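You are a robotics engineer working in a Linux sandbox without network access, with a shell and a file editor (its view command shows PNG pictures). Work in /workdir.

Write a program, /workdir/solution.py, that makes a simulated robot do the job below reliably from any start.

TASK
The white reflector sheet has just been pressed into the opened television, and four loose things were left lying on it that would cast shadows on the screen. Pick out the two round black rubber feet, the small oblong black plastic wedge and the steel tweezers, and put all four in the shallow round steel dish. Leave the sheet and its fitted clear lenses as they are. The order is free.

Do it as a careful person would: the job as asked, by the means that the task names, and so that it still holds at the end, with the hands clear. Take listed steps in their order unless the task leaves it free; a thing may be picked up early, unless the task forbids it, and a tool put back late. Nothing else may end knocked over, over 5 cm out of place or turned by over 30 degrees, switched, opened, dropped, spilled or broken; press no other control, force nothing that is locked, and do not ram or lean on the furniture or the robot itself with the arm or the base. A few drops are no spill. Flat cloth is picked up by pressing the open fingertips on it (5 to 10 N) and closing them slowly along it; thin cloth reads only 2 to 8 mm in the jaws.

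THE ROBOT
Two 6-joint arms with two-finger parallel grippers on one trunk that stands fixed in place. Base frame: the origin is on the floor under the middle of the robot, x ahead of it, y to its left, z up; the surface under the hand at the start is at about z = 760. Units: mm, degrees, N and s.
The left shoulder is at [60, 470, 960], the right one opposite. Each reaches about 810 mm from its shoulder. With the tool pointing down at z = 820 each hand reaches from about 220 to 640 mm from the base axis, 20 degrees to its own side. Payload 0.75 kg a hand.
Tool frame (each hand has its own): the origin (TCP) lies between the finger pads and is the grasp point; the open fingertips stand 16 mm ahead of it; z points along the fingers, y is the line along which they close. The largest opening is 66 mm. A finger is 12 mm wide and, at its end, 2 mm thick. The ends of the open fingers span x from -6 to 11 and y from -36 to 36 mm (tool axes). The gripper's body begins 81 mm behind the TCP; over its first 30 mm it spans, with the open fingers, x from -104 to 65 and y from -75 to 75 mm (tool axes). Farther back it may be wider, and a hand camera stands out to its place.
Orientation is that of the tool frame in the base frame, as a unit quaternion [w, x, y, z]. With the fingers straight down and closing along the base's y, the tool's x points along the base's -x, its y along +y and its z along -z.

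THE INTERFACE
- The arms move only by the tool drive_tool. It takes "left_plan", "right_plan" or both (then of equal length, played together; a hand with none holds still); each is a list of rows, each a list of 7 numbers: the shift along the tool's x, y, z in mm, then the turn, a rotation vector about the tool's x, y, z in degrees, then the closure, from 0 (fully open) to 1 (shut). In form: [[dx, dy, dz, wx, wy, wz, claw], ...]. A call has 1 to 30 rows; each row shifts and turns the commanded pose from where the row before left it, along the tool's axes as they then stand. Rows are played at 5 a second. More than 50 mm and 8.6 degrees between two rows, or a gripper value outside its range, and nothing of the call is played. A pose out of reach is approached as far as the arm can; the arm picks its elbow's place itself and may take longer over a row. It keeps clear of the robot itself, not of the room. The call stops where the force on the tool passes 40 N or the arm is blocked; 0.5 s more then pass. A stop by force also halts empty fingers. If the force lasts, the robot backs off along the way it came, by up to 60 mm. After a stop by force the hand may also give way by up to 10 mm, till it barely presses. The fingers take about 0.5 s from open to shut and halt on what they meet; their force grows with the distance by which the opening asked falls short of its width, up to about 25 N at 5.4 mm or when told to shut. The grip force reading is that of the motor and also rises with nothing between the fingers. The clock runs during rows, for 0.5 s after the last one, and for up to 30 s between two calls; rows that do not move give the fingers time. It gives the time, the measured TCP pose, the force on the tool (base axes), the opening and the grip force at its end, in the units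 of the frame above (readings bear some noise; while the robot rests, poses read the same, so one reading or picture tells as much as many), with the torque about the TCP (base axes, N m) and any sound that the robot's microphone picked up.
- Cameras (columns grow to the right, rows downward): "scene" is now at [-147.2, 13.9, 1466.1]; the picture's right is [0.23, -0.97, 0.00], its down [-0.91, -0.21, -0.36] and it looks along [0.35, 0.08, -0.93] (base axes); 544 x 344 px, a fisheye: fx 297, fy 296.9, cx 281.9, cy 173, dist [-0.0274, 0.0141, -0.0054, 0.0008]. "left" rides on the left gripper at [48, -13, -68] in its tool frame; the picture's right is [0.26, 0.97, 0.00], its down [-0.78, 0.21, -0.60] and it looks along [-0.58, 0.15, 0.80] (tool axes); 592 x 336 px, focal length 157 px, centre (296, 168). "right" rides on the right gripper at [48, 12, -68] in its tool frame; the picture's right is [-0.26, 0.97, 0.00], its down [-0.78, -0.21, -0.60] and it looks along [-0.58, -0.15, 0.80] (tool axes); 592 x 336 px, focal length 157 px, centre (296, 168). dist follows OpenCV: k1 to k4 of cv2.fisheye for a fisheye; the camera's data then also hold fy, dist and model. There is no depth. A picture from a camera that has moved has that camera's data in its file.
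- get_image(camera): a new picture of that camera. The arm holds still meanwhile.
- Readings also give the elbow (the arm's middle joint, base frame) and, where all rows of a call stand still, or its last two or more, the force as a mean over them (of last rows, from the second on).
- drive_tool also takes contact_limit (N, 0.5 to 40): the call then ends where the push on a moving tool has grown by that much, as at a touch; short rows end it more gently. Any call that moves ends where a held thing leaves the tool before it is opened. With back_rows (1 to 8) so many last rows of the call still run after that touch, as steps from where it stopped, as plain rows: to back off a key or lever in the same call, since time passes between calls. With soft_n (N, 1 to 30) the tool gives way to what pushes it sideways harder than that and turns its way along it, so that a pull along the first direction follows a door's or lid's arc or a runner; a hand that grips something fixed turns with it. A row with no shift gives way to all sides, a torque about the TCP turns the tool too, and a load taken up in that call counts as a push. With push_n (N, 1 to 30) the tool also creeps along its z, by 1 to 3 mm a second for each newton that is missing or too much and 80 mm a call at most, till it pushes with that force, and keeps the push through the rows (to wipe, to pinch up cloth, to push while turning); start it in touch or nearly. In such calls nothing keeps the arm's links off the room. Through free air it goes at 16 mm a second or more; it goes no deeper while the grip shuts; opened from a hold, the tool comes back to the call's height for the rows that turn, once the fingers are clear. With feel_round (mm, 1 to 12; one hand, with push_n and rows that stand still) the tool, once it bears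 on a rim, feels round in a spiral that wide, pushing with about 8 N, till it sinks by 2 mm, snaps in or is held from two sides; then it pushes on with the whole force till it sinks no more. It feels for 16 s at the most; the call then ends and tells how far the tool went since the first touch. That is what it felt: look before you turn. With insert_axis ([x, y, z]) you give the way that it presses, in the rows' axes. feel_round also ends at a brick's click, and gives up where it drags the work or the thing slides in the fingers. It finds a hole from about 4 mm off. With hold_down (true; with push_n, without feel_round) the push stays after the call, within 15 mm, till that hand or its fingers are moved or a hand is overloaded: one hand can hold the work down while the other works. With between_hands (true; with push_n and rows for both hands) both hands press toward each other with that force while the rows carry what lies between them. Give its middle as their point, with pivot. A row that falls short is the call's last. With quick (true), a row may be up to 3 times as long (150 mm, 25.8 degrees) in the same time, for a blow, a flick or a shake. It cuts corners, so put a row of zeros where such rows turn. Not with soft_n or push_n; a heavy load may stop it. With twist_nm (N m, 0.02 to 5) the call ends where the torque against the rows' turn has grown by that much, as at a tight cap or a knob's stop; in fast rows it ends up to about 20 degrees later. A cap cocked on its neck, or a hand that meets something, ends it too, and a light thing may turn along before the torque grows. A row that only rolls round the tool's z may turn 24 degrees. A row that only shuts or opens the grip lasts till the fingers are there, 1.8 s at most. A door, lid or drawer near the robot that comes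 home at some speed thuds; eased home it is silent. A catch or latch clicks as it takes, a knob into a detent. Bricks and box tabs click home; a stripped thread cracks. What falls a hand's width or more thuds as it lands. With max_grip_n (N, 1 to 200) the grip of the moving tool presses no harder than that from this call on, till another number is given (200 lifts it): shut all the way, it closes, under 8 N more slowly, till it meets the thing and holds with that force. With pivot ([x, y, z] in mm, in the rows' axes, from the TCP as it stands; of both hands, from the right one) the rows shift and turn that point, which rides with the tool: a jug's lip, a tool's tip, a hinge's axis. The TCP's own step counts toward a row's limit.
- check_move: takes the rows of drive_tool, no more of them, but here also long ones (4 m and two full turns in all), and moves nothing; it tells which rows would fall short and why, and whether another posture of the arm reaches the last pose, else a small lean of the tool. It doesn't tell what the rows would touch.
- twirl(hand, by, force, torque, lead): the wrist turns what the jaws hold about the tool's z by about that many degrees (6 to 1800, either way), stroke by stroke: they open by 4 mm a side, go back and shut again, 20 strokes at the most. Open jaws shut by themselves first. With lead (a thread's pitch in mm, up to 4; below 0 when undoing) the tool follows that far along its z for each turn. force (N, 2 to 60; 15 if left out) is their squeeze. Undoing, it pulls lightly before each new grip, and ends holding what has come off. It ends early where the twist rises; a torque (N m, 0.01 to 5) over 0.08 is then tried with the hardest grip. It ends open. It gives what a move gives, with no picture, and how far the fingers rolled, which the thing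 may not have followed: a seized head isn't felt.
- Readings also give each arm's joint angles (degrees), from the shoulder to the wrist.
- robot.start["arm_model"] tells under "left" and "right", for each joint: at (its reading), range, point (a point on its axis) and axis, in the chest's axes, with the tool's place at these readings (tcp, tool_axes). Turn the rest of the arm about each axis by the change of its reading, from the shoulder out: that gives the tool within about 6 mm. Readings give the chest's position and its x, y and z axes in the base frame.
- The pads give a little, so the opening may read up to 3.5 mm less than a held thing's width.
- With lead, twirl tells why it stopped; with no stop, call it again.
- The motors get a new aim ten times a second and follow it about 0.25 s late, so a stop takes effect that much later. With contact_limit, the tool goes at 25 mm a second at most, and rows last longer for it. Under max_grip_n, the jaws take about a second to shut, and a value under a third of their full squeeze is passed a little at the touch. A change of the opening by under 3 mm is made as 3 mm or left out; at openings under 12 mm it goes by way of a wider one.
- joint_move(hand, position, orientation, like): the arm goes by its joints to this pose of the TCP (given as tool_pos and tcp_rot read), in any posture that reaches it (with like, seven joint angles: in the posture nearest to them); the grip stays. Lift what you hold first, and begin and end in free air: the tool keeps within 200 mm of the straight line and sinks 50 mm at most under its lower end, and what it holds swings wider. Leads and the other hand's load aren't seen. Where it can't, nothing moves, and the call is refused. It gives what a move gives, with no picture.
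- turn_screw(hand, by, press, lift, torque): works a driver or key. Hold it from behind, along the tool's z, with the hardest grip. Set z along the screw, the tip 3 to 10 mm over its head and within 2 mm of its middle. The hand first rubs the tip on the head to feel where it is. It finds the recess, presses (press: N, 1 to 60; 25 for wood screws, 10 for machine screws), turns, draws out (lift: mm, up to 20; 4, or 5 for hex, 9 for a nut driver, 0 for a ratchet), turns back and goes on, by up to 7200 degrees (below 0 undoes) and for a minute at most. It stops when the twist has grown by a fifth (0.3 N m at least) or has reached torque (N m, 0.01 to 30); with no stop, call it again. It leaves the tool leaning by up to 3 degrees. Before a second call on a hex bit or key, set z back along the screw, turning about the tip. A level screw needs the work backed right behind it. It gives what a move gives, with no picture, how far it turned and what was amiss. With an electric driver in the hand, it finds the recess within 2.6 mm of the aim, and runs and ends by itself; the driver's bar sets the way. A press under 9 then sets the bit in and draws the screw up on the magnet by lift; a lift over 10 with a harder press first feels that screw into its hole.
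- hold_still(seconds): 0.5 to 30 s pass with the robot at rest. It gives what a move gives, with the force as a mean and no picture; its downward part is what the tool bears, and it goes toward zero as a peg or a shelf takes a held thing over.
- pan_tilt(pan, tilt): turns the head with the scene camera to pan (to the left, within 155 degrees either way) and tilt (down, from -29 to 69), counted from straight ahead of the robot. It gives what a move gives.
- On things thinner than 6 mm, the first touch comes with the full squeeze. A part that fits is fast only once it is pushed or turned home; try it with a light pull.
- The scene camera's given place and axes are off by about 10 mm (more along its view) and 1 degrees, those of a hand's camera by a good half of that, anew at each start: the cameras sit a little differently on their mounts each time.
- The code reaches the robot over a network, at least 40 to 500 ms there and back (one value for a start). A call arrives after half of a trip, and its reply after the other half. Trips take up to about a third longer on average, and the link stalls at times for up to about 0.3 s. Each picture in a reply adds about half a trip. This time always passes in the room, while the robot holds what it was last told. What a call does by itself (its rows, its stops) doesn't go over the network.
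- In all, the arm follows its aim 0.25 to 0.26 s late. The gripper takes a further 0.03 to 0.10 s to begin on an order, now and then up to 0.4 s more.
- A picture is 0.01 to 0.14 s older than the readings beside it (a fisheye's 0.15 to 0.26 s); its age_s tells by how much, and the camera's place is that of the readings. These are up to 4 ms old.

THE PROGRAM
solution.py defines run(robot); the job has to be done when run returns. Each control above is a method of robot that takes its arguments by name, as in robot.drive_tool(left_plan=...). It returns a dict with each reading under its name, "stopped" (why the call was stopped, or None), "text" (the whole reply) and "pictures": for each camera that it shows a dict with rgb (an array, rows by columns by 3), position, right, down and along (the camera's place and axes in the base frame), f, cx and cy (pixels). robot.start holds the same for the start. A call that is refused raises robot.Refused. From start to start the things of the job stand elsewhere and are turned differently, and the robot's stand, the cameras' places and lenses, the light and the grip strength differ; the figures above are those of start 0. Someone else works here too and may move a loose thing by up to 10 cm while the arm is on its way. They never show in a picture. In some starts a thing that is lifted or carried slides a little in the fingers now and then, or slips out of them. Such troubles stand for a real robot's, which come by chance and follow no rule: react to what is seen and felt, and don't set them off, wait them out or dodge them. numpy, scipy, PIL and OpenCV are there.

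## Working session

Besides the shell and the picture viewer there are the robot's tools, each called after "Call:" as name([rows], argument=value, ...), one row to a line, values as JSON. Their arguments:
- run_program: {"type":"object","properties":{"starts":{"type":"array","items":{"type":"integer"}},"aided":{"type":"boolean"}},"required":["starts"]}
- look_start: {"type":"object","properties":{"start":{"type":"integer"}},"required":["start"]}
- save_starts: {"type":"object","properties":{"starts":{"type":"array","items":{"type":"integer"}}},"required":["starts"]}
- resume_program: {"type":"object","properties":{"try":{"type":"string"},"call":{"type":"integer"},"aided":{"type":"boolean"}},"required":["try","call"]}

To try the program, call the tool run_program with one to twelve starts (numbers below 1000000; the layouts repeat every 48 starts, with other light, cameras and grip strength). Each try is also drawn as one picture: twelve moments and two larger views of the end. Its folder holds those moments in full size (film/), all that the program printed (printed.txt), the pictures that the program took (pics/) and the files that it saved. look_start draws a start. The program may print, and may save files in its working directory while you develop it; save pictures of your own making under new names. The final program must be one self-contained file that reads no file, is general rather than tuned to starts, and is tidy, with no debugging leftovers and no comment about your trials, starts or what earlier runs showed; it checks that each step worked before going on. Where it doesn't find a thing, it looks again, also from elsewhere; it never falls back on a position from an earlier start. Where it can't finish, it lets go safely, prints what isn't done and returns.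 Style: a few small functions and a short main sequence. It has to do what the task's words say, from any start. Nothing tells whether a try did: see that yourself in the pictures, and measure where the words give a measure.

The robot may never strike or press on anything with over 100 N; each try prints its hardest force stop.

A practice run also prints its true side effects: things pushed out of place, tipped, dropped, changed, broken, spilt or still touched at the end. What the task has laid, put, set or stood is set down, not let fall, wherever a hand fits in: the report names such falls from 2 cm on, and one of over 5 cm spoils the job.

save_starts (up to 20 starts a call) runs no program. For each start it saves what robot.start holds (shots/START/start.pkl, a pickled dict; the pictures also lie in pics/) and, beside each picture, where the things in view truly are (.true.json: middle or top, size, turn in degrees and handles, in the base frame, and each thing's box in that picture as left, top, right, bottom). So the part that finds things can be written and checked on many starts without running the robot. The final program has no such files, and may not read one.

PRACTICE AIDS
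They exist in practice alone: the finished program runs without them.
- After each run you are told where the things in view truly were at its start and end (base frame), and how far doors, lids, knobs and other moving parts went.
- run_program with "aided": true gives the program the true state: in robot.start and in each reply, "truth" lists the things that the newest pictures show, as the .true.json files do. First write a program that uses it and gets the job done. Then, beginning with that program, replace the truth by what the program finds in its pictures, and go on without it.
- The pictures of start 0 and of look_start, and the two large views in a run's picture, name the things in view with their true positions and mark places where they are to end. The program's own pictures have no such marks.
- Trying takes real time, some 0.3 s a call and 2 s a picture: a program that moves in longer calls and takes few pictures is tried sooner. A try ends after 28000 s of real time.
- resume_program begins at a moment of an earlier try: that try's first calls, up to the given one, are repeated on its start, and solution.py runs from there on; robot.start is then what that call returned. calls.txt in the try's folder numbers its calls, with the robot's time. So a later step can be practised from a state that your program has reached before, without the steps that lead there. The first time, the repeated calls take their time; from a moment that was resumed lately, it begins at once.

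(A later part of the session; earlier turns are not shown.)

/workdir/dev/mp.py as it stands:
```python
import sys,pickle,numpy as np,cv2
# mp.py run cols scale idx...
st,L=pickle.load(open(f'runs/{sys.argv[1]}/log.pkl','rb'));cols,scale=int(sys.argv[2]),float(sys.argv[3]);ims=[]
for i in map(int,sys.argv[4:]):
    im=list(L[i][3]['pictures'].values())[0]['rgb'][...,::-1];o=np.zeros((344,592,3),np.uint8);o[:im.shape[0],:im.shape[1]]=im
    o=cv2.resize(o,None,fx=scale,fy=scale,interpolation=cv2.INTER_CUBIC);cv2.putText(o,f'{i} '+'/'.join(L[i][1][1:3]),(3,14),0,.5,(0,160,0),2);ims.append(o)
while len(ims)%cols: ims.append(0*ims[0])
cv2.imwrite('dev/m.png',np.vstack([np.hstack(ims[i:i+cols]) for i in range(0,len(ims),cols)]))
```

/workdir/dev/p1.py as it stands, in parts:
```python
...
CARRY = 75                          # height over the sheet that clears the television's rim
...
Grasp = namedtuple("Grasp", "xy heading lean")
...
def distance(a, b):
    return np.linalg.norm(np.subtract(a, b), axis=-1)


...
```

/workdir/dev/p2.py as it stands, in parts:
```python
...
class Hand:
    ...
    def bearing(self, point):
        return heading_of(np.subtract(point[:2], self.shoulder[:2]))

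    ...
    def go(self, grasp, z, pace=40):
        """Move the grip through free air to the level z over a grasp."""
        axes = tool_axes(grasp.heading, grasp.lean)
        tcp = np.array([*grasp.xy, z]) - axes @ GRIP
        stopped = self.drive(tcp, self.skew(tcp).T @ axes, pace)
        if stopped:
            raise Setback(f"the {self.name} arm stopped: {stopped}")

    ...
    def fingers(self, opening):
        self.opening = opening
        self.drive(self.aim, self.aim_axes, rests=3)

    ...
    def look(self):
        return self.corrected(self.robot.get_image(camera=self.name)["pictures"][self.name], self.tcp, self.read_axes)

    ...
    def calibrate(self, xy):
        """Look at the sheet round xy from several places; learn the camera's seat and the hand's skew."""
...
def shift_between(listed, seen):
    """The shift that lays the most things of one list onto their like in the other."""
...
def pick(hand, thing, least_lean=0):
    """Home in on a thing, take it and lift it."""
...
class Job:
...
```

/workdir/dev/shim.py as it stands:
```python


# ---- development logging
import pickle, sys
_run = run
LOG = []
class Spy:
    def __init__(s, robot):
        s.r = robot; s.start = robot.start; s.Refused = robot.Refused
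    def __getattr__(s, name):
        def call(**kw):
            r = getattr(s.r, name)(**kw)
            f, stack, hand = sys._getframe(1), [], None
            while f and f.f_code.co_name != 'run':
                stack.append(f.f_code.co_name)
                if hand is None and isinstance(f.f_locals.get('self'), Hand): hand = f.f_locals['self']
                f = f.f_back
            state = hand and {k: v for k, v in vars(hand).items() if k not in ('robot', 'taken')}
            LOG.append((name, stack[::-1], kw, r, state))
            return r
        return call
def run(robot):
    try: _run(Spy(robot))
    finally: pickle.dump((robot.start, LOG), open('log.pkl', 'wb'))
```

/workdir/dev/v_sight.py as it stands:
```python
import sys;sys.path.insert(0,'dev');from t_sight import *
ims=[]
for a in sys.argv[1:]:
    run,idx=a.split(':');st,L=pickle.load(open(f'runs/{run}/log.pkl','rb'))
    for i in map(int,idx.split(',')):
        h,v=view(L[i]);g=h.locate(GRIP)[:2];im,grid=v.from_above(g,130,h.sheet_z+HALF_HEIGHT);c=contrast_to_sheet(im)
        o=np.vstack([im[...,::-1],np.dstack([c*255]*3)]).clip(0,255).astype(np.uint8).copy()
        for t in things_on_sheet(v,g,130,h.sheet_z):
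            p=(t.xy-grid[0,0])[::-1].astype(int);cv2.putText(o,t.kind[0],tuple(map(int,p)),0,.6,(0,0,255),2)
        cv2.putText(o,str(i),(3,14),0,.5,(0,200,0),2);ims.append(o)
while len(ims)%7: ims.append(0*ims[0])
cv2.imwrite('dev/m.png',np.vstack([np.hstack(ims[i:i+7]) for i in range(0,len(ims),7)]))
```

Call:
run_program(starts=[1,2,3,4,5,14], aided=true)

```text
start 1: the program ran to its end; ended at 234 s after 196 calls; force stops 0; side effects: tweezers was dropped, not set down; steel tweezers was let fall 9 cm into its place; picture: runs/018_start1/film.png
truly, at the start (base frame, mm): black plastic wedge middle [441.0, -50.0, 776.0], turned -82.0 degrees; steel screw dish middle [431.0, -352.0, 774.0], turned -123.0 degrees; rubber foot middle [450.0, -1.0, 776.0], turned -90.0 degrees; rubber foot middle [450.0, 40.0, 775.0], turned -89.0 degrees; steel tweezers middle [439.0, 92.0, 773.0], turned -4.0 degrees; sprung leg of the steel tweezers middle [438.0, 92.0, 776.0], turned to 3.4 degrees (shut 0.0, open 4.0); white reflector sheet middle [451.0, 199.0, 782.0], its own corners [[251.0, 548.0, 809.0], [251.0, -148.0, 809.0], [652.0, -148.0, 808.0], [652.0, 548.0, 808.0]], 100% lying open; opened television middle [450.0, 198.0, 788.0], turned -90.0 degrees; red probe of the LED tester middle [600.0, -273.0, 766.0], turned -98.0 degrees; heart pattern blanket middle [635.0, 93.0, 761.0], its own corners [[260.0, 583.0, 761.0], [260.0, -365.0, 761.0], [1010.0, -365.0, 761.0], [1010.0, 432.0, 761.0]], 100% lying open; black probe of the LED tester middle [630.0, -273.0, 766.0], turned -98.0 degrees
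truly, at the end (base frame, mm): black plastic wedge middle [430.0, -371.0, 770.0], turned -159.0 degrees; steel screw dish middle [430.0, -348.0, 774.0], turned -123.0 degrees; rubber foot middle [440.0, -333.0, 770.0], turned -121.0 degrees; rubber foot middle [414.0, -334.0, 770.0], turned -122.0 degrees; steel tweezers middle [427.0, -207.0, 763.0], turned 2.0 degrees; sprung leg of the steel tweezers middle [427.0, -207.0, 767.0], turned to 3.4 degrees (shut 0.0, open 4.0); white reflector sheet middle [452.0, 200.0, 782.0], its own corners [[252.0, 549.0, 808.0], [252.0, -147.0, 808.0], [653.0, -147.0, 809.0], [653.0, 549.0, 809.0]], 100% lying open; opened television middle [450.0, 198.0, 788.0], turned -90.0 degrees; black lead of the multimeter middle [399.0, 588.0, 746.0]; red probe of the multimeter middle [423.0, 604.0, 764.0], turned 0.0 degrees; red lead of the multimeter middle [439.0, 589.0, 758.0]; red probe of the LED tester middle [600.0, -273.0, 766.0], turned -98.0 degrees; black probe of the LED tester middle [630.0, -273.0, 766.0], turned -98.0 degrees
truly, parts that move: sprung leg of the steel tweezers turns from 0 (shut) to 4 (open) degrees: 3.4 at the start, 3.3 to 3.4 on the way, 3.4 at the end; top drawer of the chest slides from 0 (shut) to 380 (open) mm: 0 at the start, 0 to 0 on the way, 0 at the end
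dish 0.67 [ 430. -351.] 3.0
dish 0.63 [ 432. -352.] 0.0
dish 0.73 [ 430. -347.] 0.0
dish 0.75 [ 431. -348.] 0.0
dish 0.78 [ 430. -348.] 0.0
dish 0.65 [ 428. -351.] 0.0
the right arm stopped: stopped in row 9 (right hand): the held thing left the tool; the commanded pose is now the measured one
['wedge', 'foot', 'foot']

start 2: the program ran to its end; ended at 472 s after 424 calls; force stops 0; side effects: none; picture: runs/018_start2/film.png
truly, at the start (base frame, mm): black plastic wedge middle [442.0, -50.0, 777.0], turned -82.0 degrees; steel screw dish middle [366.0, -301.0, 774.0], turned -99.0 degrees; rubber foot middle [450.0, 0.0, 776.0], turned -90.0 degrees; rubber foot middle [450.0, 40.0, 775.0], turned -88.0 degrees; steel tweezers middle [439.0, 92.0, 773.0], turned -4.0 degrees; red probe of the LED tester middle [600.0, -272.0, 766.0], turned -98.0 degrees; black probe of the LED tester middle [630.0, -272.0, 766.0], turned -98.0 degrees; sprung leg of the steel tweezers middle [438.0, 92.0, 776.0], turned to 3.4 degrees (shut 0.0, open 4.0); white reflector sheet middle [451.0, 199.0, 782.0], its own corners [[251.0, 548.0, 809.0], [251.0, -148.0, 809.0], [652.0, -148.0, 808.0], [652.0, 548.0, 808.0]], 100% lying open; opened television middle [450.0, 198.0, 788.0], turned -90.0 degrees
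truly, at the end (base frame, mm): black plastic wedge middle [371.0, -319.0, 770.0], turned -145.0 degrees; steel screw dish middle [366.0, -305.0, 774.0], turned -102.0 degrees; rubber foot middle [376.0, -286.0, 770.0], turned -110.0 degrees; rubber foot middle [343.0, -291.0, 770.0], turned -72.0 degrees; steel tweezers middle [385.0, -290.0, 781.0], turned 32.0 degrees; sprung leg of the steel tweezers middle [384.0, -291.0, 784.0], turned to 3.4 degrees (shut 0.0, open 4.0); white reflector sheet middle [453.0, 201.0, 782.0], its own corners [[251.0, 549.0, 808.0], [253.0, -147.0, 808.0], [654.0, -146.0, 809.0], [652.0, 550.0, 809.0]], 100% lying open; opened television middle [450.0, 199.0, 788.0], turned -90.0 degrees; black lead of the multimeter middle [399.0, 588.0, 746.0]; red lead of the multimeter middle [439.0, 590.0, 758.0]; red probe of the LED tester middle [600.0, -272.0, 766.0], turned -98.0 degrees; black probe of the LED tester middle [630.0, -272.0, 766.0], turned -98.0 degrees
truly, parts that move: sprung leg of the steel tweezers turns from 0 (shut) to 4 (open) degrees: 3.4 at the start, 3.3 to 3.5 on the way, 3.4 at the end; top drawer of the chest slides from 0 (shut) to 380 (open) mm: 0 at the start, 0 to 0 on the way, 0 at the end; second drawer of the chest slides from 0 (shut) to 380 (open) mm: 0 at the start, 0 to 0 on the way, 0 at the end
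dish 0.6 [ 366. -300.] 3.0
dish 0.56 [ 369. -301.] 0.0
dish 0.67 [ 367. -303.] 0.0
dish 0.7 [ 370. -308.] 0.0
dish 0.67 [ 369. -307.] -3.0
dish 0.61 [ 372. -317.] 0.0
dish 0.7 [ 370. -307.] -3.0
dish 0.62 [ 372. -317.] 0.0
dish 0.71 [ 370. -307.] -3.0
dish 0.56 [ 372. -317.] 0.0
the foot did not come down in the dish
dish 0.67 [ 369. -307.] -3.0
dish 0.56 [ 372. -317.] 0.0
dish 0.68 [ 370. -307.] -3.0
dish 0.58 [ 372. -317.] 0.0
dish 0.65 [ 370. -307.] -3.0
dish 0.56 [ 372. -317.] 0.0
the foot did not come down in the dish
dish 0.7 [ 369. -307.] -3.0
dish 0.59 [ 372. -317.] 0.0
dish 0.7 [ 369. -307.] 0.0
dish 0.61 [ 372. -317.] 0.0
dish 0.71 [ 370. -307.] -3.0
dish 0.61 [ 372. -317.] 0.0
the foot did not come down in the dish
dish 0.7 [ 370. -307.] -3.0
dish 0.62 [ 372. -317.] 0.0
dish 0.69 [ 369. -308.] 0.0
dish 0.65 [ 372. -317.] 0.0
dish 0.53 [ 364. -304.] 3.0
dish 0.69 [ 369. -311.] 0.0
['wedge', 'foot', 'foot', 'tweezers']

start 3: the program ran to its end; ended at 309 s after 249 calls; force stops 0; side effects: none; picture: runs/018_start3/film.png
truly, at the start (base frame, mm): black plastic wedge middle [441.0, -50.0, 777.0], turned -83.0 degrees; steel screw dish middle [439.0, -335.0, 774.0], turned 61.0 degrees; rubber foot middle [450.0, 0.0, 776.0], turned -90.0 degrees; rubber foot middle [450.0, 40.0, 775.0], turned -87.0 degrees; steel tweezers middle [439.0, 92.0, 773.0], turned -4.0 degrees; sprung leg of the steel tweezers middle [438.0, 92.0, 776.0], turned to 3.4 degrees (shut 0.0, open 4.0); red probe of the LED tester middle [600.0, -272.0, 766.0], turned -98.0 degrees; white reflector sheet middle [451.0, 199.0, 782.0], its own corners [[251.0, 548.0, 809.0], [251.0, -148.0, 809.0], [652.0, -148.0, 808.0], [652.0, 548.0, 808.0]],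 100% lying open; opened television middle [450.0, 198.0, 788.0], turned -90.0 degrees; black probe of the LED tester middle [630.0, -272.0, 766.0], turned -98.0 degrees
truly, at the end (base frame, mm): black plastic wedge middle [444.0, -357.0, 770.0], turned -162.0 degrees; steel screw dish middle [441.0, -334.0, 774.0], turned 61.0 degrees; rubber foot middle [454.0, -323.0, 770.0], turned -119.0 degrees; rubber foot middle [428.0, -323.0, 770.0], turned -118.0 degrees; steel tweezers middle [464.0, -331.0, 781.0], turned 22.0 degrees; sprung leg of the steel tweezers middle [463.0, -331.0, 784.0], turned to 3.4 degrees (shut 0.0, open 4.0); red probe of the LED tester middle [600.0, -272.0, 766.0], turned -98.0 degrees; black probe of the LED tester middle [630.0, -272.0, 766.0], turned -98.0 degrees; white reflector sheet middle [452.0, 201.0, 782.0], its own corners [[251.0, 549.0, 808.0], [252.0, -146.0, 809.0], [653.0, -146.0, 808.0], [652.0, 550.0, 809.0]], 100% lying open; opened television middle [450.0, 199.0, 788.0], turned -90.0 degrees; black lead of the multimeter middle [399.0, 588.0, 746.0]; red lead of the multimeter middle [439.0, 590.0, 758.0]; top drawer of the chest middle [418.0, -540.0, 547.0], slid to 0.0 (shut 0.0, open 380.0); white diffuser plate middle [635.0, -695.0, 761.0], turned 0.0 degrees; red lead of the LED tester middle [631.0, 194.0, 764.0]
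truly, parts that move: sprung leg of the steel tweezers turns from 0 (shut) to 4 (open) degrees: 3.4 at the start, 3.3 to 3.6 on the way, 3.4 at the end; top drawer of the chest slides from 0 (shut) to 380 (open) mm: 0 at the start, 0 to 0 on the way, 0 at the end; second drawer of the chest slides from 0 (shut) to 380 (open) mm: 0 at the start, 0 to 0 on the way, 0 at the end
dish 0.63 [ 441. -333.] 0.0
dish 0.61 [ 441. -334.] 0.0
dish 0.67 [ 441. -333.] 0.0
dish 0.73 [ 441. -332.] 0.0
dish 0.72 [ 441. -334.] 0.0
dish 0.62 [ 439. -332.] 0.0
dish 0.66 [ 443. -334.] 0.0
dish 0.45 [ 441. -331.] 0.0
['wedge', 'foot', 'foot', 'tweezers']

start 4: the program ran to its end; ended at 188 s after 175 calls; force stops 0; side effects: none; picture: runs/018_start4/film.png
truly, at the start (base frame, mm): black plastic wedge middle [442.0, 0.0, 776.0], turned -81.0 degrees; steel screw dish middle [386.0, -211.0, 774.0], turned 116.0 degrees; rubber foot middle [450.0, 50.0, 776.0], turned -89.0 degrees; rubber foot middle [450.0, 90.0, 775.0], turned -89.0 degrees; steel tweezers middle [439.0, 142.0, 773.0], turned -4.0 degrees; white reflector sheet middle [451.0, 249.0, 782.0], its own corners [[251.0, 598.0, 809.0], [251.0, -98.0, 809.0], [652.0, -98.0, 808.0], [652.0, 598.0, 808.0]], 100% lying open; opened television middle [450.0, 248.0, 788.0], turned -90.0 degrees; sprung leg of the steel tweezers middle [438.0, 142.0, 776.0], turned to 3.4 degrees (shut 0.0, open 4.0); red probe of the LED tester middle [600.0, -223.0, 766.0], turned -98.0 degrees; heart pattern blanket middle [635.0, 143.0, 761.0], its own corners [[260.0, 633.0, 761.0], [260.0, -315.0, 761.0], [1010.0, -315.0, 761.0], [1010.0, 482.0, 761.0]], 100% lying open; black probe of the LED tester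 middle [630.0, -223.0, 766.0], turned -98.0 degrees
truly, at the end (base frame, mm): black plastic wedge middle [399.0, -237.0, 770.0], turned -144.0 degrees; steel screw dish middle [386.0, -212.0, 774.0], turned 116.0 degrees; rubber foot middle [399.0, -200.0, 770.0], turned -82.0 degrees; rubber foot middle [449.0, 90.0, 775.0], turned -89.0 degrees; steel tweezers middle [439.0, 144.0, 773.0], turned -4.0 degrees; red probe of the LED tester middle [600.0, -223.0, 766.0], turned -98.0 degrees; black probe of the LED tester middle [630.0, -223.0, 766.0], turned -98.0 degrees; white reflector sheet middle [451.0, 250.0, 782.0], its own corners [[251.0, 599.0, 808.0], [251.0, -97.0, 809.0], [652.0, -97.0, 808.0], [652.0, 599.0, 809.0]], 100% lying open; opened television middle [450.0, 248.0, 788.0], turned -90.0 degrees; sprung leg of the steel tweezers middle [439.0, 144.0, 776.0], turned to 3.4 degrees (shut 0.0, open 4.0); black lead of the multimeter middle [399.0, 638.0, 746.0]; red lead of the multimeter middle [439.0, 639.0, 758.0]; heart pattern blanket middle [635.0, 143.0, 761.0], its own corners [[260.0, 633.0, 761.0], [260.0, -315.0, 761.0], [1010.0, -315.0, 761.0], [1010.0, 482.0, 761.0]], 100% lying open; red lead of the LED tester middle [631.0, 244.0, 764.0]; black lead of the LED tester middle [641.0, 229.0, 764.0]; top drawer of the chest middle [418.0, -490.0, 547.0], slid to 0.0 (shut 0.0, open 380.0)
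truly, parts that move: sprung leg of the steel tweezers turns from 0 (shut) to 4 (open) degrees: 3.4 at the start, 3.4 to 3.4 on the way, 3.4 at the end; top drawer of the chest slides from 0 (shut) to 380 (open) mm: 0 at the start, 0 to 0 on the way, 0 at the end
dish 0.61 [ 391. -212.] 9.0
dish 0.6 [ 386. -208.] 6.0
dish 0.61 [ 391. -213.] 6.0
dish 0.63 [ 390. -210.] 3.0
the foot is not where it was
the foot is not where it was
the foot is not where it was
the foot is not where it was
the foot is not where it was
the foot is not where it was
the foot is not where it was
the foot is not where it was
the foot is not where it was
the foot is not where it was
['wedge', 'foot']

start 5: the program ran to its end; ended at 151 s after 138 calls; force stops 0; side effects: none; picture: runs/018_start5/film.png
truly, at the start (base frame, mm): black plastic wedge middle [441.0, -50.0, 776.0], turned -84.0 degrees; steel screw dish middle [390.0, -222.0, 774.0], turned -4.0 degrees; rubber foot middle [450.0, 40.0, 775.0], turned -89.0 degrees; steel tweezers middle [439.0, 92.0, 773.0], turned -4.0 degrees; sprung leg of the steel tweezers middle [438.0, 92.0, 776.0], turned to 3.4 degrees (shut 0.0, open 4.0); white reflector sheet middle [451.0, 199.0, 782.0], its own corners [[251.0, 548.0, 809.0], [251.0, -148.0, 809.0], [652.0, -148.0, 808.0], [652.0, 548.0, 808.0]], 100% lying open; opened television middle [450.0, 198.0, 788.0], turned -90.0 degrees; heart pattern blanket middle [635.0, 93.0, 761.0], its own corners [[260.0, 583.0, 761.0], [260.0, -365.0, 761.0], [1010.0, -365.0, 761.0], [1010.0, 432.0, 761.0]], 100% lying open; red probe of the LED tester middle [600.0, -273.0, 766.0], turned -98.0 degrees; black probe of the LED tester middle [630.0, -273.0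, 766.0], turned -98.0 degrees
truly, at the end (base frame, mm): black plastic wedge middle [400.0, -240.0, 770.0], turned -143.0 degrees; steel screw dish middle [391.0, -223.0, 774.0], turned -4.0 degrees; rubber foot middle [399.0, -208.0, 770.0], turned -104.0 degrees; rubber foot middle [449.0, 41.0, 776.0], turned -90.0 degrees; steel tweezers middle [439.0, 93.0, 773.0], turned -4.0 degrees; red probe of the LED tester middle [600.0, -273.0, 766.0], turned -98.0 degrees; black probe of the LED tester middle [630.0, -273.0, 766.0], turned -98.0 degrees; white reflector sheet middle [451.0, 200.0, 783.0], its own corners [[251.0, 549.0, 809.0], [251.0, -147.0, 810.0], [651.0, -147.0, 808.0], [651.0, 549.0, 808.0]], 100% lying open; sprung leg of the steel tweezers middle [438.0, 93.0, 777.0], turned to 3.4 degrees (shut 0.0, open 4.0); opened television middle [450.0, 199.0, 788.0], turned -90.0 degrees; black lead of the multimeter middle [399.0, 588.0, 746.0]; red probe of the multimeter middle [423.0, 604.0, 764.0], turned 0.0 degrees; red lead of the multimeter middle [439.0, 589.0, 758.0]; heart pattern blanket middle [635.0, 93.0, 761.0], its own corners [[260.0, 583.0, 761.0], [260.0, -365.0, 761.0], [1010.0, -365.0, 761.0], [1010.0, 432.0, 761.0]], 100% lying open; red lead of the LED tester middle [631.0, 194.0, 764.0]
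truly, parts that move: sprung leg of the steel tweezers turns from 0 (shut) to 4 (open) degrees: 3.4 at the start, 3.3 to 3.4 on the way, 3.4 at the end; top drawer of the chest slides from 0 (shut) to 380 (open) mm: 0 at the start, 0 to 0 on the way, 0 at the end
dish 0.59 [ 392. -227.] 3.0
dish 0.52 [ 393. -227.] 3.0
dish 0.61 [ 391. -227.] 3.0
dish 0.57 [ 392. -226.] 0.0
the foot is not where it was
the foot is not where it was
the foot is not where it was
the foot is not where it was
the foot is not where it was
the foot is not where it was
the foot is not where it was
the foot is not where it was
the foot is not where it was
the foot is not where it was
the foot is not where it was
['wedge', 'foot']

start 14: the program ran to its end; ended at 113 s after 76 calls; force stops 0; side effects: none; picture: runs/018_start14/film.png
truly, at the start (base frame, mm): black plastic wedge middle [491.0, 50.0, 777.0], turned -84.0 degrees; steel screw dish middle [479.0, -139.0, 774.0], turned -96.0 degrees; rubber foot middle [500.0, 140.0, 775.0], turned -89.0 degrees; steel tweezers middle [489.0, 192.0, 773.0], turned -4.0 degrees; sprung leg of the steel tweezers middle [488.0, 192.0, 776.0], turned to 3.4 degrees (shut 0.0, open 4.0); white reflector sheet middle [501.0, 299.0, 782.0], its own corners [[301.0, 648.0, 809.0], [301.0, -48.0, 809.0], [702.0, -48.0, 808.0], [702.0, 648.0, 808.0]], 100% lying open; opened television middle [500.0, 298.0, 788.0], turned -90.0 degrees
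truly, at the end (base frame, mm): black plastic wedge middle [491.0, 50.0, 777.0], turned -84.0 degrees; steel screw dish middle [479.0, -139.0, 774.0], turned -96.0 degrees; rubber foot middle [500.0, 99.0, 776.0], turned -90.0 degrees; sprung leg of the steel tweezers middle [488.0, 192.0, 776.0], turned to 3.4 degrees (shut 0.0, open 4.0); heart pattern blanket middle [685.0, 193.0, 761.0], its own corners [[310.0, 683.0, 761.0], [310.0, -265.0, 761.0], [1060.0, -265.0, 761.0], [1060.0, 532.0, 761.0]], 100% lying open; white reflector sheet middle [501.0, 299.0, 782.0], its own corners [[301.0, 648.0, 809.0], [301.0, -48.0, 809.0], [702.0, -48.0, 808.0], [702.0, 648.0, 808.0]], 100% lying open; opened television middle [500.0, 298.0, 788.0], turned -90.0 degrees; red probe of the LED tester middle [650.0, -172.0, 766.0], turned -98.0 degrees; black probe of the LED tester middle [680.0, -172.0, 766.0], turned -98.0 degrees
truly, parts that move: sprung leg of the steel tweezers turns from 0 (shut) to 4 (open) degrees: 3.4 at the start, 3.4 to 3.4 on the way, 3.4 at the end
the wedge is not where it was
the wedge is not where it was
the wedge is not where it was
the wedge is not where it was
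the wedge is not where it was
the wedge is not where it was
the wedge is not where it was
the wedge is not where it was
the wedge is not where it was
the wedge is not where it was
the wedge is not where it was
the wedge is not where it was
the wedge is not where it was
[]
```

```bash
cd /workdir; python3 dev/lg.py 018_start1 172 196 | cut -c1-220; python3 dev/lg.py 018_start14 0 26 | cut -c1-200;  python3 dev/lg.py 018_start5 82 100 | cut -c1-200
```

```text
172 PIC left lay_on_sheet/let_go/look 773.5 W[430,-371,770] D[430,-348,774] F[440,-333,770] F[414,-334,770] T[397,-20,774]
173 207 l survey/park/go [ 302.9  380.6 1003.1] lag [-83.9 386.8 120. ] r [1.2 6.  9.4] F [10.6 -5.4  1.7] g 65.4  
174 PIC scene survey None W[430,-371,770] D[430,-348,774] F[440,-333,770] F[414,-334,770] T[397,-20,774]
175 210 r pick/go [383.4  -9.5 888.6] lag [ 0.4 -0.9  5.4] r [-0.2 -0.3  0.1] F [-15.8 -23.9  -2.3] g 65.9  
176 PIC right pick/sight/look 775.7 W[430,-371,770] D[430,-348,774] T[397,-20,774]
177 212 r pick/go [384.7  -7.3 858.2] lag [ 3.1  2.4 10. ] r [ 0.5 -0.7  0. ] F [4.5 5.3 6.1] g 65.9  
178 PIC right pick/follow/sight/look 775.7 W[430,-371,770] D[430,-348,774] T[397,-20,774]
179 213 r pick/straddle/lower [383.2  -8.7 833.1] lag [3.3 2.7 9.9] r [ 0.4 -0.8  0. ] F [4.5 5.1 6.3] g 31.8  
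180 214 r pick/straddle/lower [383.1  -8.2 819.6] lag [ 3.6  3.7 10.4] r [ 0.6 -0.9 -0.1] F [4.4 5.2 5.2] g 31.8  
181 215 r pick/straddle/lower [382.2  -9.5 811.9] lag [3.1 3.4 8.6] r [ 0.4 -0.8 -0.1] F [-5.  -8.3  3.2] g 31.8  
182 216 r pick/straddle/lower [381.2 -10.2 808. ] lag [1.6 2.5 7.7] r [ 0.  -0.6 -0.2] F [-10.2 -13.5   2.8] g 31.8  
183 PIC right pick/straddle/follow/sight/look 775.7 D[430,-348,774] T[397,-20,774]
184 217 r pick/straddle/lower [380.9 -11.1 803.4] lag [-0.6  0.9  6.3] r [-0.6 -0.2  0.1] F [-14.  -18.6   2.9] g 31.8  
185 219 r pick/straddle/touch [382.3  -8.4 794.5] lag [ 0.8  3.6 10. ] r [ 0.1 -0.5  0.1] F [-6.7 -8.1  5.1] g 31.8  
186 221 r pick/straddle/touch [383.7  -6.7 789.2] lag [ 2.2  5.3 10. ] r [ 0.6 -0.8  0.2] F [-0.4 -0.1  9.2] g 32.3  
187 223 r pick/straddle/touch [383.7  -6.8 789.6] lag [ 2.2  5.2 10. ] r [ 0.6 -0.8  0.2] F [-2.9 -3.5  7.1] g 32.2  
188 224 r pick/straddle/touch [383.5  -7.2 789.7] lag [2.  4.8 7.1] r [ 0.5 -0.8  0.2] F [ 0.  -0.2  5.5] g 31.8  
189 PIC right pick/straddle/follow/sight/look 773.7 D[430,-348,774] T[396,-19,774]
190 226 r pick/fingers [383.3  -7.7 789.6] lag [1.8 4.3 7. ] r [ 0.4 -0.5  0.1] F [-0.8 -0.1  3.8] g 9.0  
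191 227 r pick/rise [384.3  -6.6 797. ] lag [ -2.8  -2.6 -20.1] r [-1.9  1.2  0.1] F [ 6.   8.4 -7.3] g 8.8  
192 229 r pick/rise [385.4  -4.5 862.5] lag [ -1.7  -0.5 -22.3] r [-2.1  1.4  0.3] F [-1.9 -1.7 -9.8] g 8.8  
193 232 r put_in_dish/hover_over_dish/go [ 421.7 -246.5  869.7] lag [0. 0. 0.] r [0. 0. 0.] F [-4.8 -3.2 -1.8] g 0.0 stopped in row 9 (right hand): the held thing left 
194 234 r survey/park/go [ 333.2 -325.9  999.5] lag [-88.5 -79.4 129.8] r [-0.2 -1.4 20.5] F [13.7  8.9  2.4] g 65.9  
195 PIC scene survey None D[430,-348,774] T[427,-207,763]
0 pan_tilt {'pan': -5, 'tilt': 55}
1 3 l survey/park/go [ 302.7  376.6 1000.4] lag [ 1.8 -3.  -2.1] r [-0.2  0.7 -0.1] F [11.5 -5.4  3.6] g 66.0  
2 6 r survey/park/go [ 332.8 -327.8  997.2] lag [ 1.9  1.7 -5.3] r [ 0.2  0.5 -0.1] F [11.8  7.5  3.9] g 66.0  
3 PIC scene survey None W[491,50,777] D[479,-139,774] F[500,140,775] T[489,192,773]
4 9 r calibrate/go [470.7  40.  931.6] lag [0.9 0.9 3.3] r [ 0.2  0.4 -0.4] F [-16.7 -21.   -2.5] g 66.0  
5 PIC right calibrate/look 772.0 W[491,50,777] D[479,-139,774] F[500,99,776] F[500,140,775] T[489,192,773]
6 11 r calibrate/go [427.   46.9 892.3] lag [3.2 1.1 8.4] r [ 0.9 -0.2 -0.1] F [2.8 2.9 4.4] g 66.0  
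7 PIC right calibrate/look 772.0 W[491,50,777] D[479,-139,774] F[500,99,776] F[500,140,775] T[489,192,773]
8 12 r calibrate/go [485.6  -1.8 888.1] lag [-0.5  2.5  4.2] r [ 0.4  0.1 -0.2] F [-14.  -14.1  -0.4] g 66.0  
9 PIC right calibrate/look 772.0 W[491,50,777] D[479,-139,774] F[500,99,776] F[500,140,775] T[489,192,773]
10 14 r calibrate/go [433.6  -9.3 883.8] lag [ 2.1 -0.9 -0.7] r [ 0.2  0.4 -0.1] F [-11.4 -14.7  -3.4] g 66.0  
11 PIC right calibrate/look 772.0 W[491,50,777] D[479,-139,774] F[500,99,776] F[500,140,775] T[489,192,773]
12 15 r calibrate/go [466.   33.4 862.6] lag [2.1 1.6 9. ] r [ 0.5 -0.4 -0. ] F [3.4 2.8 6. ] g 66.0  
13 PIC right calibrate/look 772.0 W[491,50,777] D[479,-139,774] F[500,99,776] F[500,140,775] T[489,192,773]
14 19 r survey/park/go [ 331.5 -328.5  999.2] lag [-132.4 -360.3  145.6] r [-13.4  23.9 -22.7] F [12.4  6.6  0.3] g 66.0  
15 PIC scene survey None W[491,50,777] D[479,-139,774] F[500,99,776] F[500,140,775] T[489,192,773]
16 22 l calibrate/go [489.5  53.1 930.4] lag [2.7 0.5 1. ] r [0.2 0.1 0.3] F [-20.1  20.5  -4.9] g 66.0  
17 PIC left calibrate/look 772.0 W[491,50,777] D[479,-139,774] F[500,99,776] F[500,140,775] T[489,192,773]
18 24 l calibrate/go [498.4  94.8 881.9] lag [ 0.6 -2.9 -2.6] r [0.1 0.  0.1] F [ 9.2 -9.5  2.6] g 66.0  
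19 PIC left calibrate/look 772.0 W[491,50,777] D[479,-139,774] F[500,99,776] F[500,140,775] T[489,192,773]
20 25 l calibrate/go [443.1  41.5 877.4] lag [ 1.2  1.  -7.1] r [0.3 0.3 0. ] F [-7.   8.3 -4.3] g 66.0  
21 PIC left calibrate/look 772.0 W[491,50,777] D[479,-139,774] F[500,99,776] F[500,140,775] T[489,192,773]
22 27 l calibrate/go [439.6  96.8 868.6] lag [ -2.6   0.6 -15.9] r [ 1.2  1.2 -0.2] F [ 2.1 -2.4 -6.7] g 66.0  
23 PIC left calibrate/look 772.0 W[491,50,777] D[479,-139,774] F[500,99,776] F[500,140,775] T[489,192,773]
24 28 l calibrate/go [477.5  59.5 856.7] lag [-2.5  0.3  2.2] r [ 0.1  0.3 -0.2] F [-15.6  15.6   0.9] g 66.0  
25 PIC left calibrate/look 772.0 W[491,50,777] D[479,-139,774] F[500,99,776] F[500,140,775] T[489,192,773]
26 31 l pick/go [494.1  46.3 882.4] lag [-0.9 -0.4  1.6] r [ 0.2 -0.2  0.1] F [-12.8   8.2   0. ] g 66.0  
82 91 r put_in_dish/set_down/lower [ 402.2 -212.2  805.3] lag [-0.5  0.   8.3] r [ 0.5 -0.1 -0.1] F [-1.  -0.4  4.5] g 17.2  
83 92 r put_in_dish/set_down/lower [ 403.  -211.5  797.7] lag [0.8 0.5 8.1] r [ 0.6 -0.2 -0.2] F [-0.3 -0.2  4.7] g 17.2  
84 92 r put_in_dish/set_down/lower [ 403.1 -212.5  794.6] lag [ 2.2 -0.2  8. ] r [ 0.3 -0.3 -0. ] F [1.3 0.1 4.6] g 17.2  
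85 93 r put_in_dish/set_down/lower [ 402.3 -210.9  792.1] lag [2.7 0.9 8.5] r [ 0.2 -0.4 -0. ] F [3.6 1.7 5.2] g 17.2  
86 95 r put_in_dish/set_down/touch [ 402.  -211.   785.4] lag [ 2.4  0.8 10. ] r [ 0.2 -0.4  0.1] F [4.2 2.1 5.6] g 17.2  
87 97 r put_in_dish/set_down/touch [ 402.5 -210.6  780.8] lag [ 2.9  1.2 10. ] r [ 0.4 -0.7  0.1] F [2.2 0.3 8.8] g 17.2  
88 99 r put_in_dish/set_down/touch [ 402.6 -210.4  780.7] lag [ 3.   1.4 10. ] r [ 0.4 -0.7  0.1] F [-1.9 -2.7  7.1] g 17.2  
89 99 r put_in_dish/set_down/touch [ 402.3 -210.6  780.5] lag [2.7 1.2 6.8] r [ 0.3 -0.6  0.1] F [-1.4 -1.   3.6] g 17.2  
90 101 r put_in_dish/let_go/fingers [ 401.5 -210.1  780.3] lag [1.9 1.7 6.6] r [ 0.5 -0.4  0.3] F [2.5 2.1 4.4] g 27.2  
91 102 r put_in_dish/let_go/rise [ 405.7 -207.2  793.2] lag [-2.3 -1.8 -6.9] r [-0.6  0.9  0.2] F [10.   7.6 -5.1] g 27.2  
92 104 r put_in_dish/let_go/rise [ 403.4 -209.1  858.6] lag [-4.6 -3.7 -9.3] r [-1.   1.1  0.3] F [-1.4 -0.4 -7.8] g 27.2  
93 PIC right put_in_dish/let_go/look 769.0 W[400,-240,770] D[391,-223,774] F[399,-208,770] F[449,41,776] T[439,93,773]
94 106 r survey/park/go [ 329.4 -330.5  997.2] lag [-1.5 -1.  -5.3] r [-0.1  0.7  0.1] F [ 0.1  1.4 -7.9] g 66.0  
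95 PIC scene survey None W[400,-240,770] D[391,-223,774] F[399,-208,770] F[449,41,776] T[439,93,773]
96 108 r pick/go [ 392.1 -210.7  880.6] lag [-4.9 -4.1  4.1] r [-0.2  0.  -0.3] F [-10.1  -9.    2.3] g 66.0  
97 PIC right pick/sight/look 769.0 W[400,-240,770] D[391,-223,774] F[399,-208,770] F[449,41,776] T[439,93,773]
98 110 r survey/park/go [ 333.3 -327.  1001.9] lag [ 2.4  2.5 -0.6] r [ 0.1  0.2 -0. ] F [12.1  7.6  1.4] g 66.0  
99 PIC scene survey None W[400,-240,770] D[391,-223,774] F[399,-208,770] F[449,41,776] T[439,93,773]
100 112 r pick/go [ 394.7 -210.9  880.4] lag [-2.3 -4.3  3.9] r [-0.1  0.3 -0.3] F [-10.3  -9.4   1. ] g 66.0  
```

```bash
cd /workdir; python3 dev/lg.py 018_start14 26 34 | cut -c1-200; python3 dev/v_sight.py 018_start14:17,27,31 018_start2:$(python3 dev/lg.py 018_start2 | grep sight_dish | cut -d' ' -f1 | sed -n '5,6p' | tr '\n' ',' | sed 's/,$//'); cp dev/m.png dev/m1.png; python3 dev/mp.py 018_start2 2 1.3 $(python3 dev/lg.py 018_start2 | grep sight_dish | cut -d' ' -f1 | sed -n '3,6p')
```

```text
26 31 l pick/go [494.1  46.3 882.4] lag [-0.9 -0.4  1.6] r [ 0.2 -0.2  0.1] F [-12.8   8.2   0. ] g 66.0  
27 PIC left pick/sight/look 773.5 W[491,50,777] D[479,-139,774] F[500,99,776] F[500,140,775] T[489,192,773]
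28 34 l survey/park/go [ 302.2  378.3 1001.7] lag [ 1.3 -1.3 -0.8] r [-0.6  0.2 -0.1] F [12.1 -5.1  1.4] g 66.0  
29 PIC scene survey None W[491,50,777] D[479,-139,774] F[500,99,776] F[500,140,775] T[489,192,773]
30 38 l pick/go [495.5  50.2 883.5] lag [0.6 3.4 2.7] r [-0.  -0.1  0.1] F [-20.5  17.4  -2.4] g 66.0  
31 PIC left pick/sight/look 773.5 W[491,50,777] D[479,-139,774] F[500,99,776] F[500,140,775] T[489,192,773]
32 41 l survey/park/go [ 302.9  380.1 1001.3] lag [ 2.   0.5 -1.2] r [-0.4  0.3 -0.3] F [10.5 -4.   1.9] g 66.0  
33 PIC scene survey None W[491,50,777] D[479,-139,774] F[500,99,776] F[500,140,775] T[489,192,773]
34 44 l pick/go [496.2  48.2 882.3] lag [1.3 1.6 1.5] r [ 0.2 -0.4  0.4] F [-20.9  16.6  -1.8] g 66.0  
```

View /workdir/dev/m1.png

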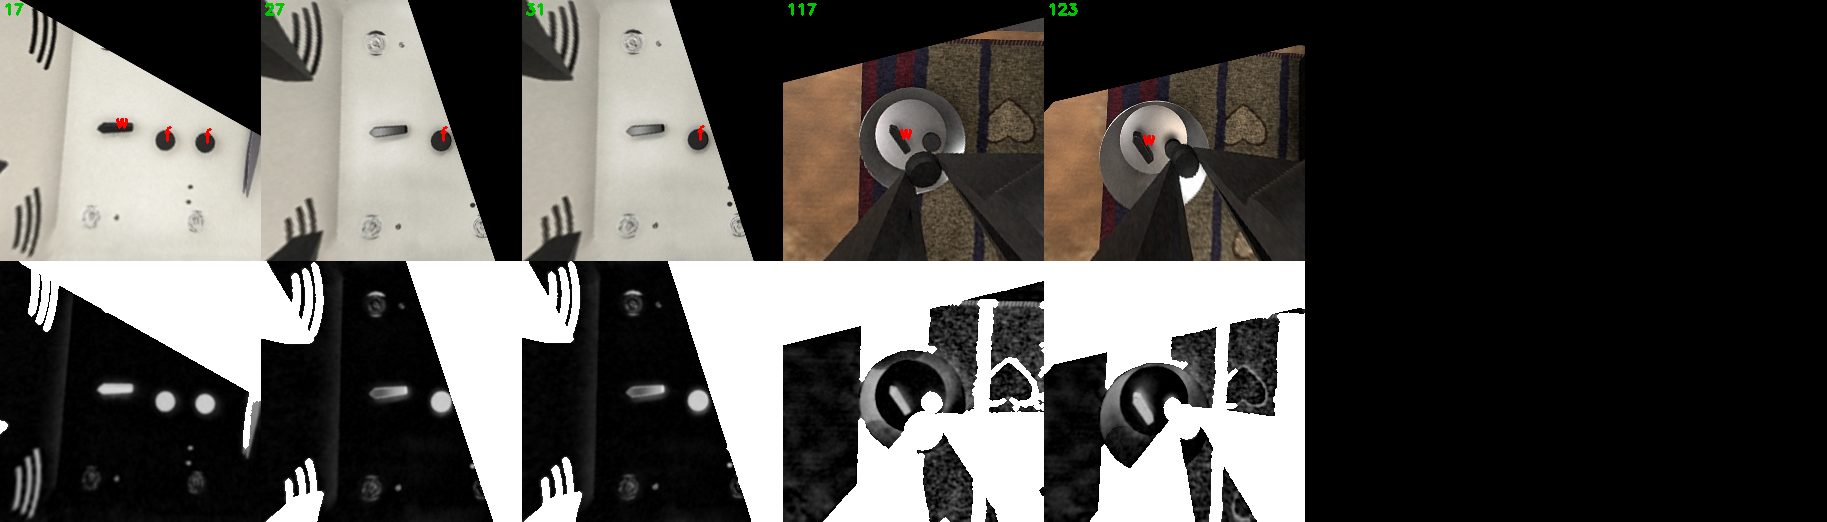

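View /workdir/dev/m.png

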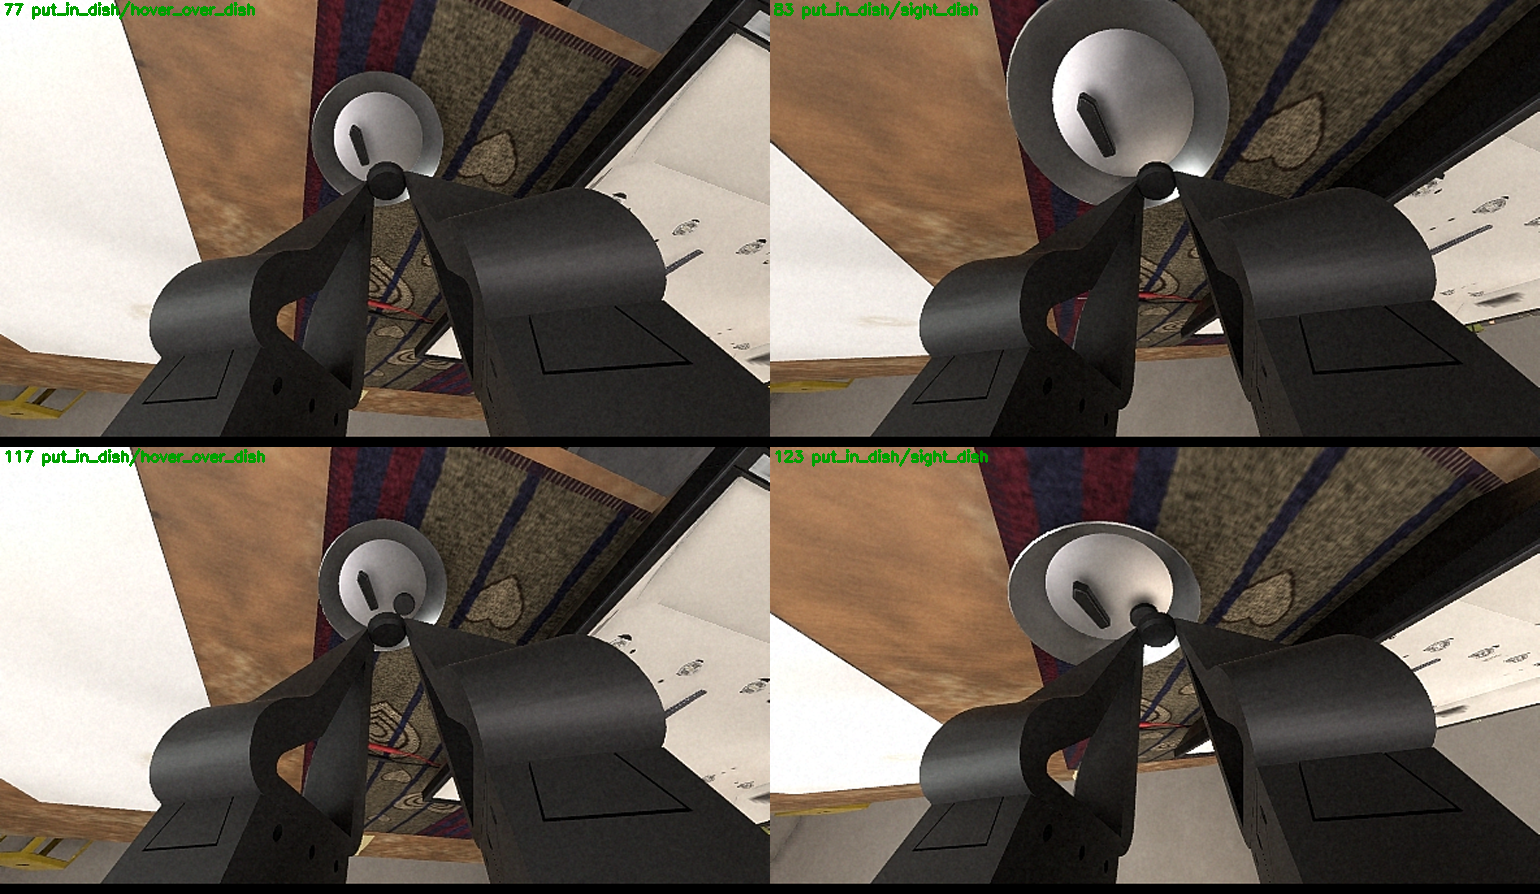

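```bash
cd /workdir; cat dev/t_scene.py; cat > dev/exp_stray.py <<'EOF'

def run(robot):
    job = Job(robot); right = job.right
    survey = job.survey()
    things = sorted(survey.things, key=lambda t: t.xy[1])
    job.shift = shift_between(survey.things, right.calibrate(things[0].xy))
    survey = job.survey()
    things = sorted(survey.things, key=lambda t: t.xy[1])[:3]
    rng = np.random.default_rng(int(robot.start['left_tool_pos'][0] * 10))
    edge = things[0].xy[1] - 116
    for k, thing in enumerate(things):
        pick(right, thing)
        for _ in range(200):
            xy = np.array([rng.uniform(340, 520), rng.uniform(edge - 210, edge - 25)])
            if distance(xy, survey.dish) > 75: break
        g = Grasp(xy, right.bearing(xy), 0)
        right.go(g, right.sheet_z + CARRY, pace=30)
        right.fingers(66); right.held = None
        r = robot.get_image(camera='right')
        name = {'foot': 'rubber foot', 'wedge': 'black plastic wedge'}[thing.kind]
        c = [np.array(t['centre'][:2]) for t in r['truth'] if t['name'] == name]
        at = min(c, key=lambda p: distance(p, xy)) if c else xy
        print(thing.kind, xy.round(), at, [t.get('tilt') for t in r['truth'] if t['name'] == name])
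        g = Grasp(at, right.bearing(at), 0)
        right.go(g, right.sheet_z + 95); right.look()
        right.go(g, right.sheet_z + 60); right.look()
        job.survey()
EOF
cat dev/p1.py dev/p2.py dev/exp_stray.py dev/shim.py > solution.py
```

```text
import sys,pickle,json;sys.path.insert(0,'dev');from full import *
np.set_printoptions(precision=0,suppress=True,linewidth=200)
for s in range(24):
    st=pickle.load(open(f'shots/{s}/start.pkl','rb'));S=Survey(st['pictures']['scene'],[0,0])
    tr=[t['centre'] for t in json.load(open(f'shots/{s}/pics/000_scene.true.json'))['things'] if 'dish' in t['name']]
    print(s,''.join(sorted(t.kind[0] for t in S.things)),None if S.dish is None else S.dish-tr[0][:2],end=' | ')
```

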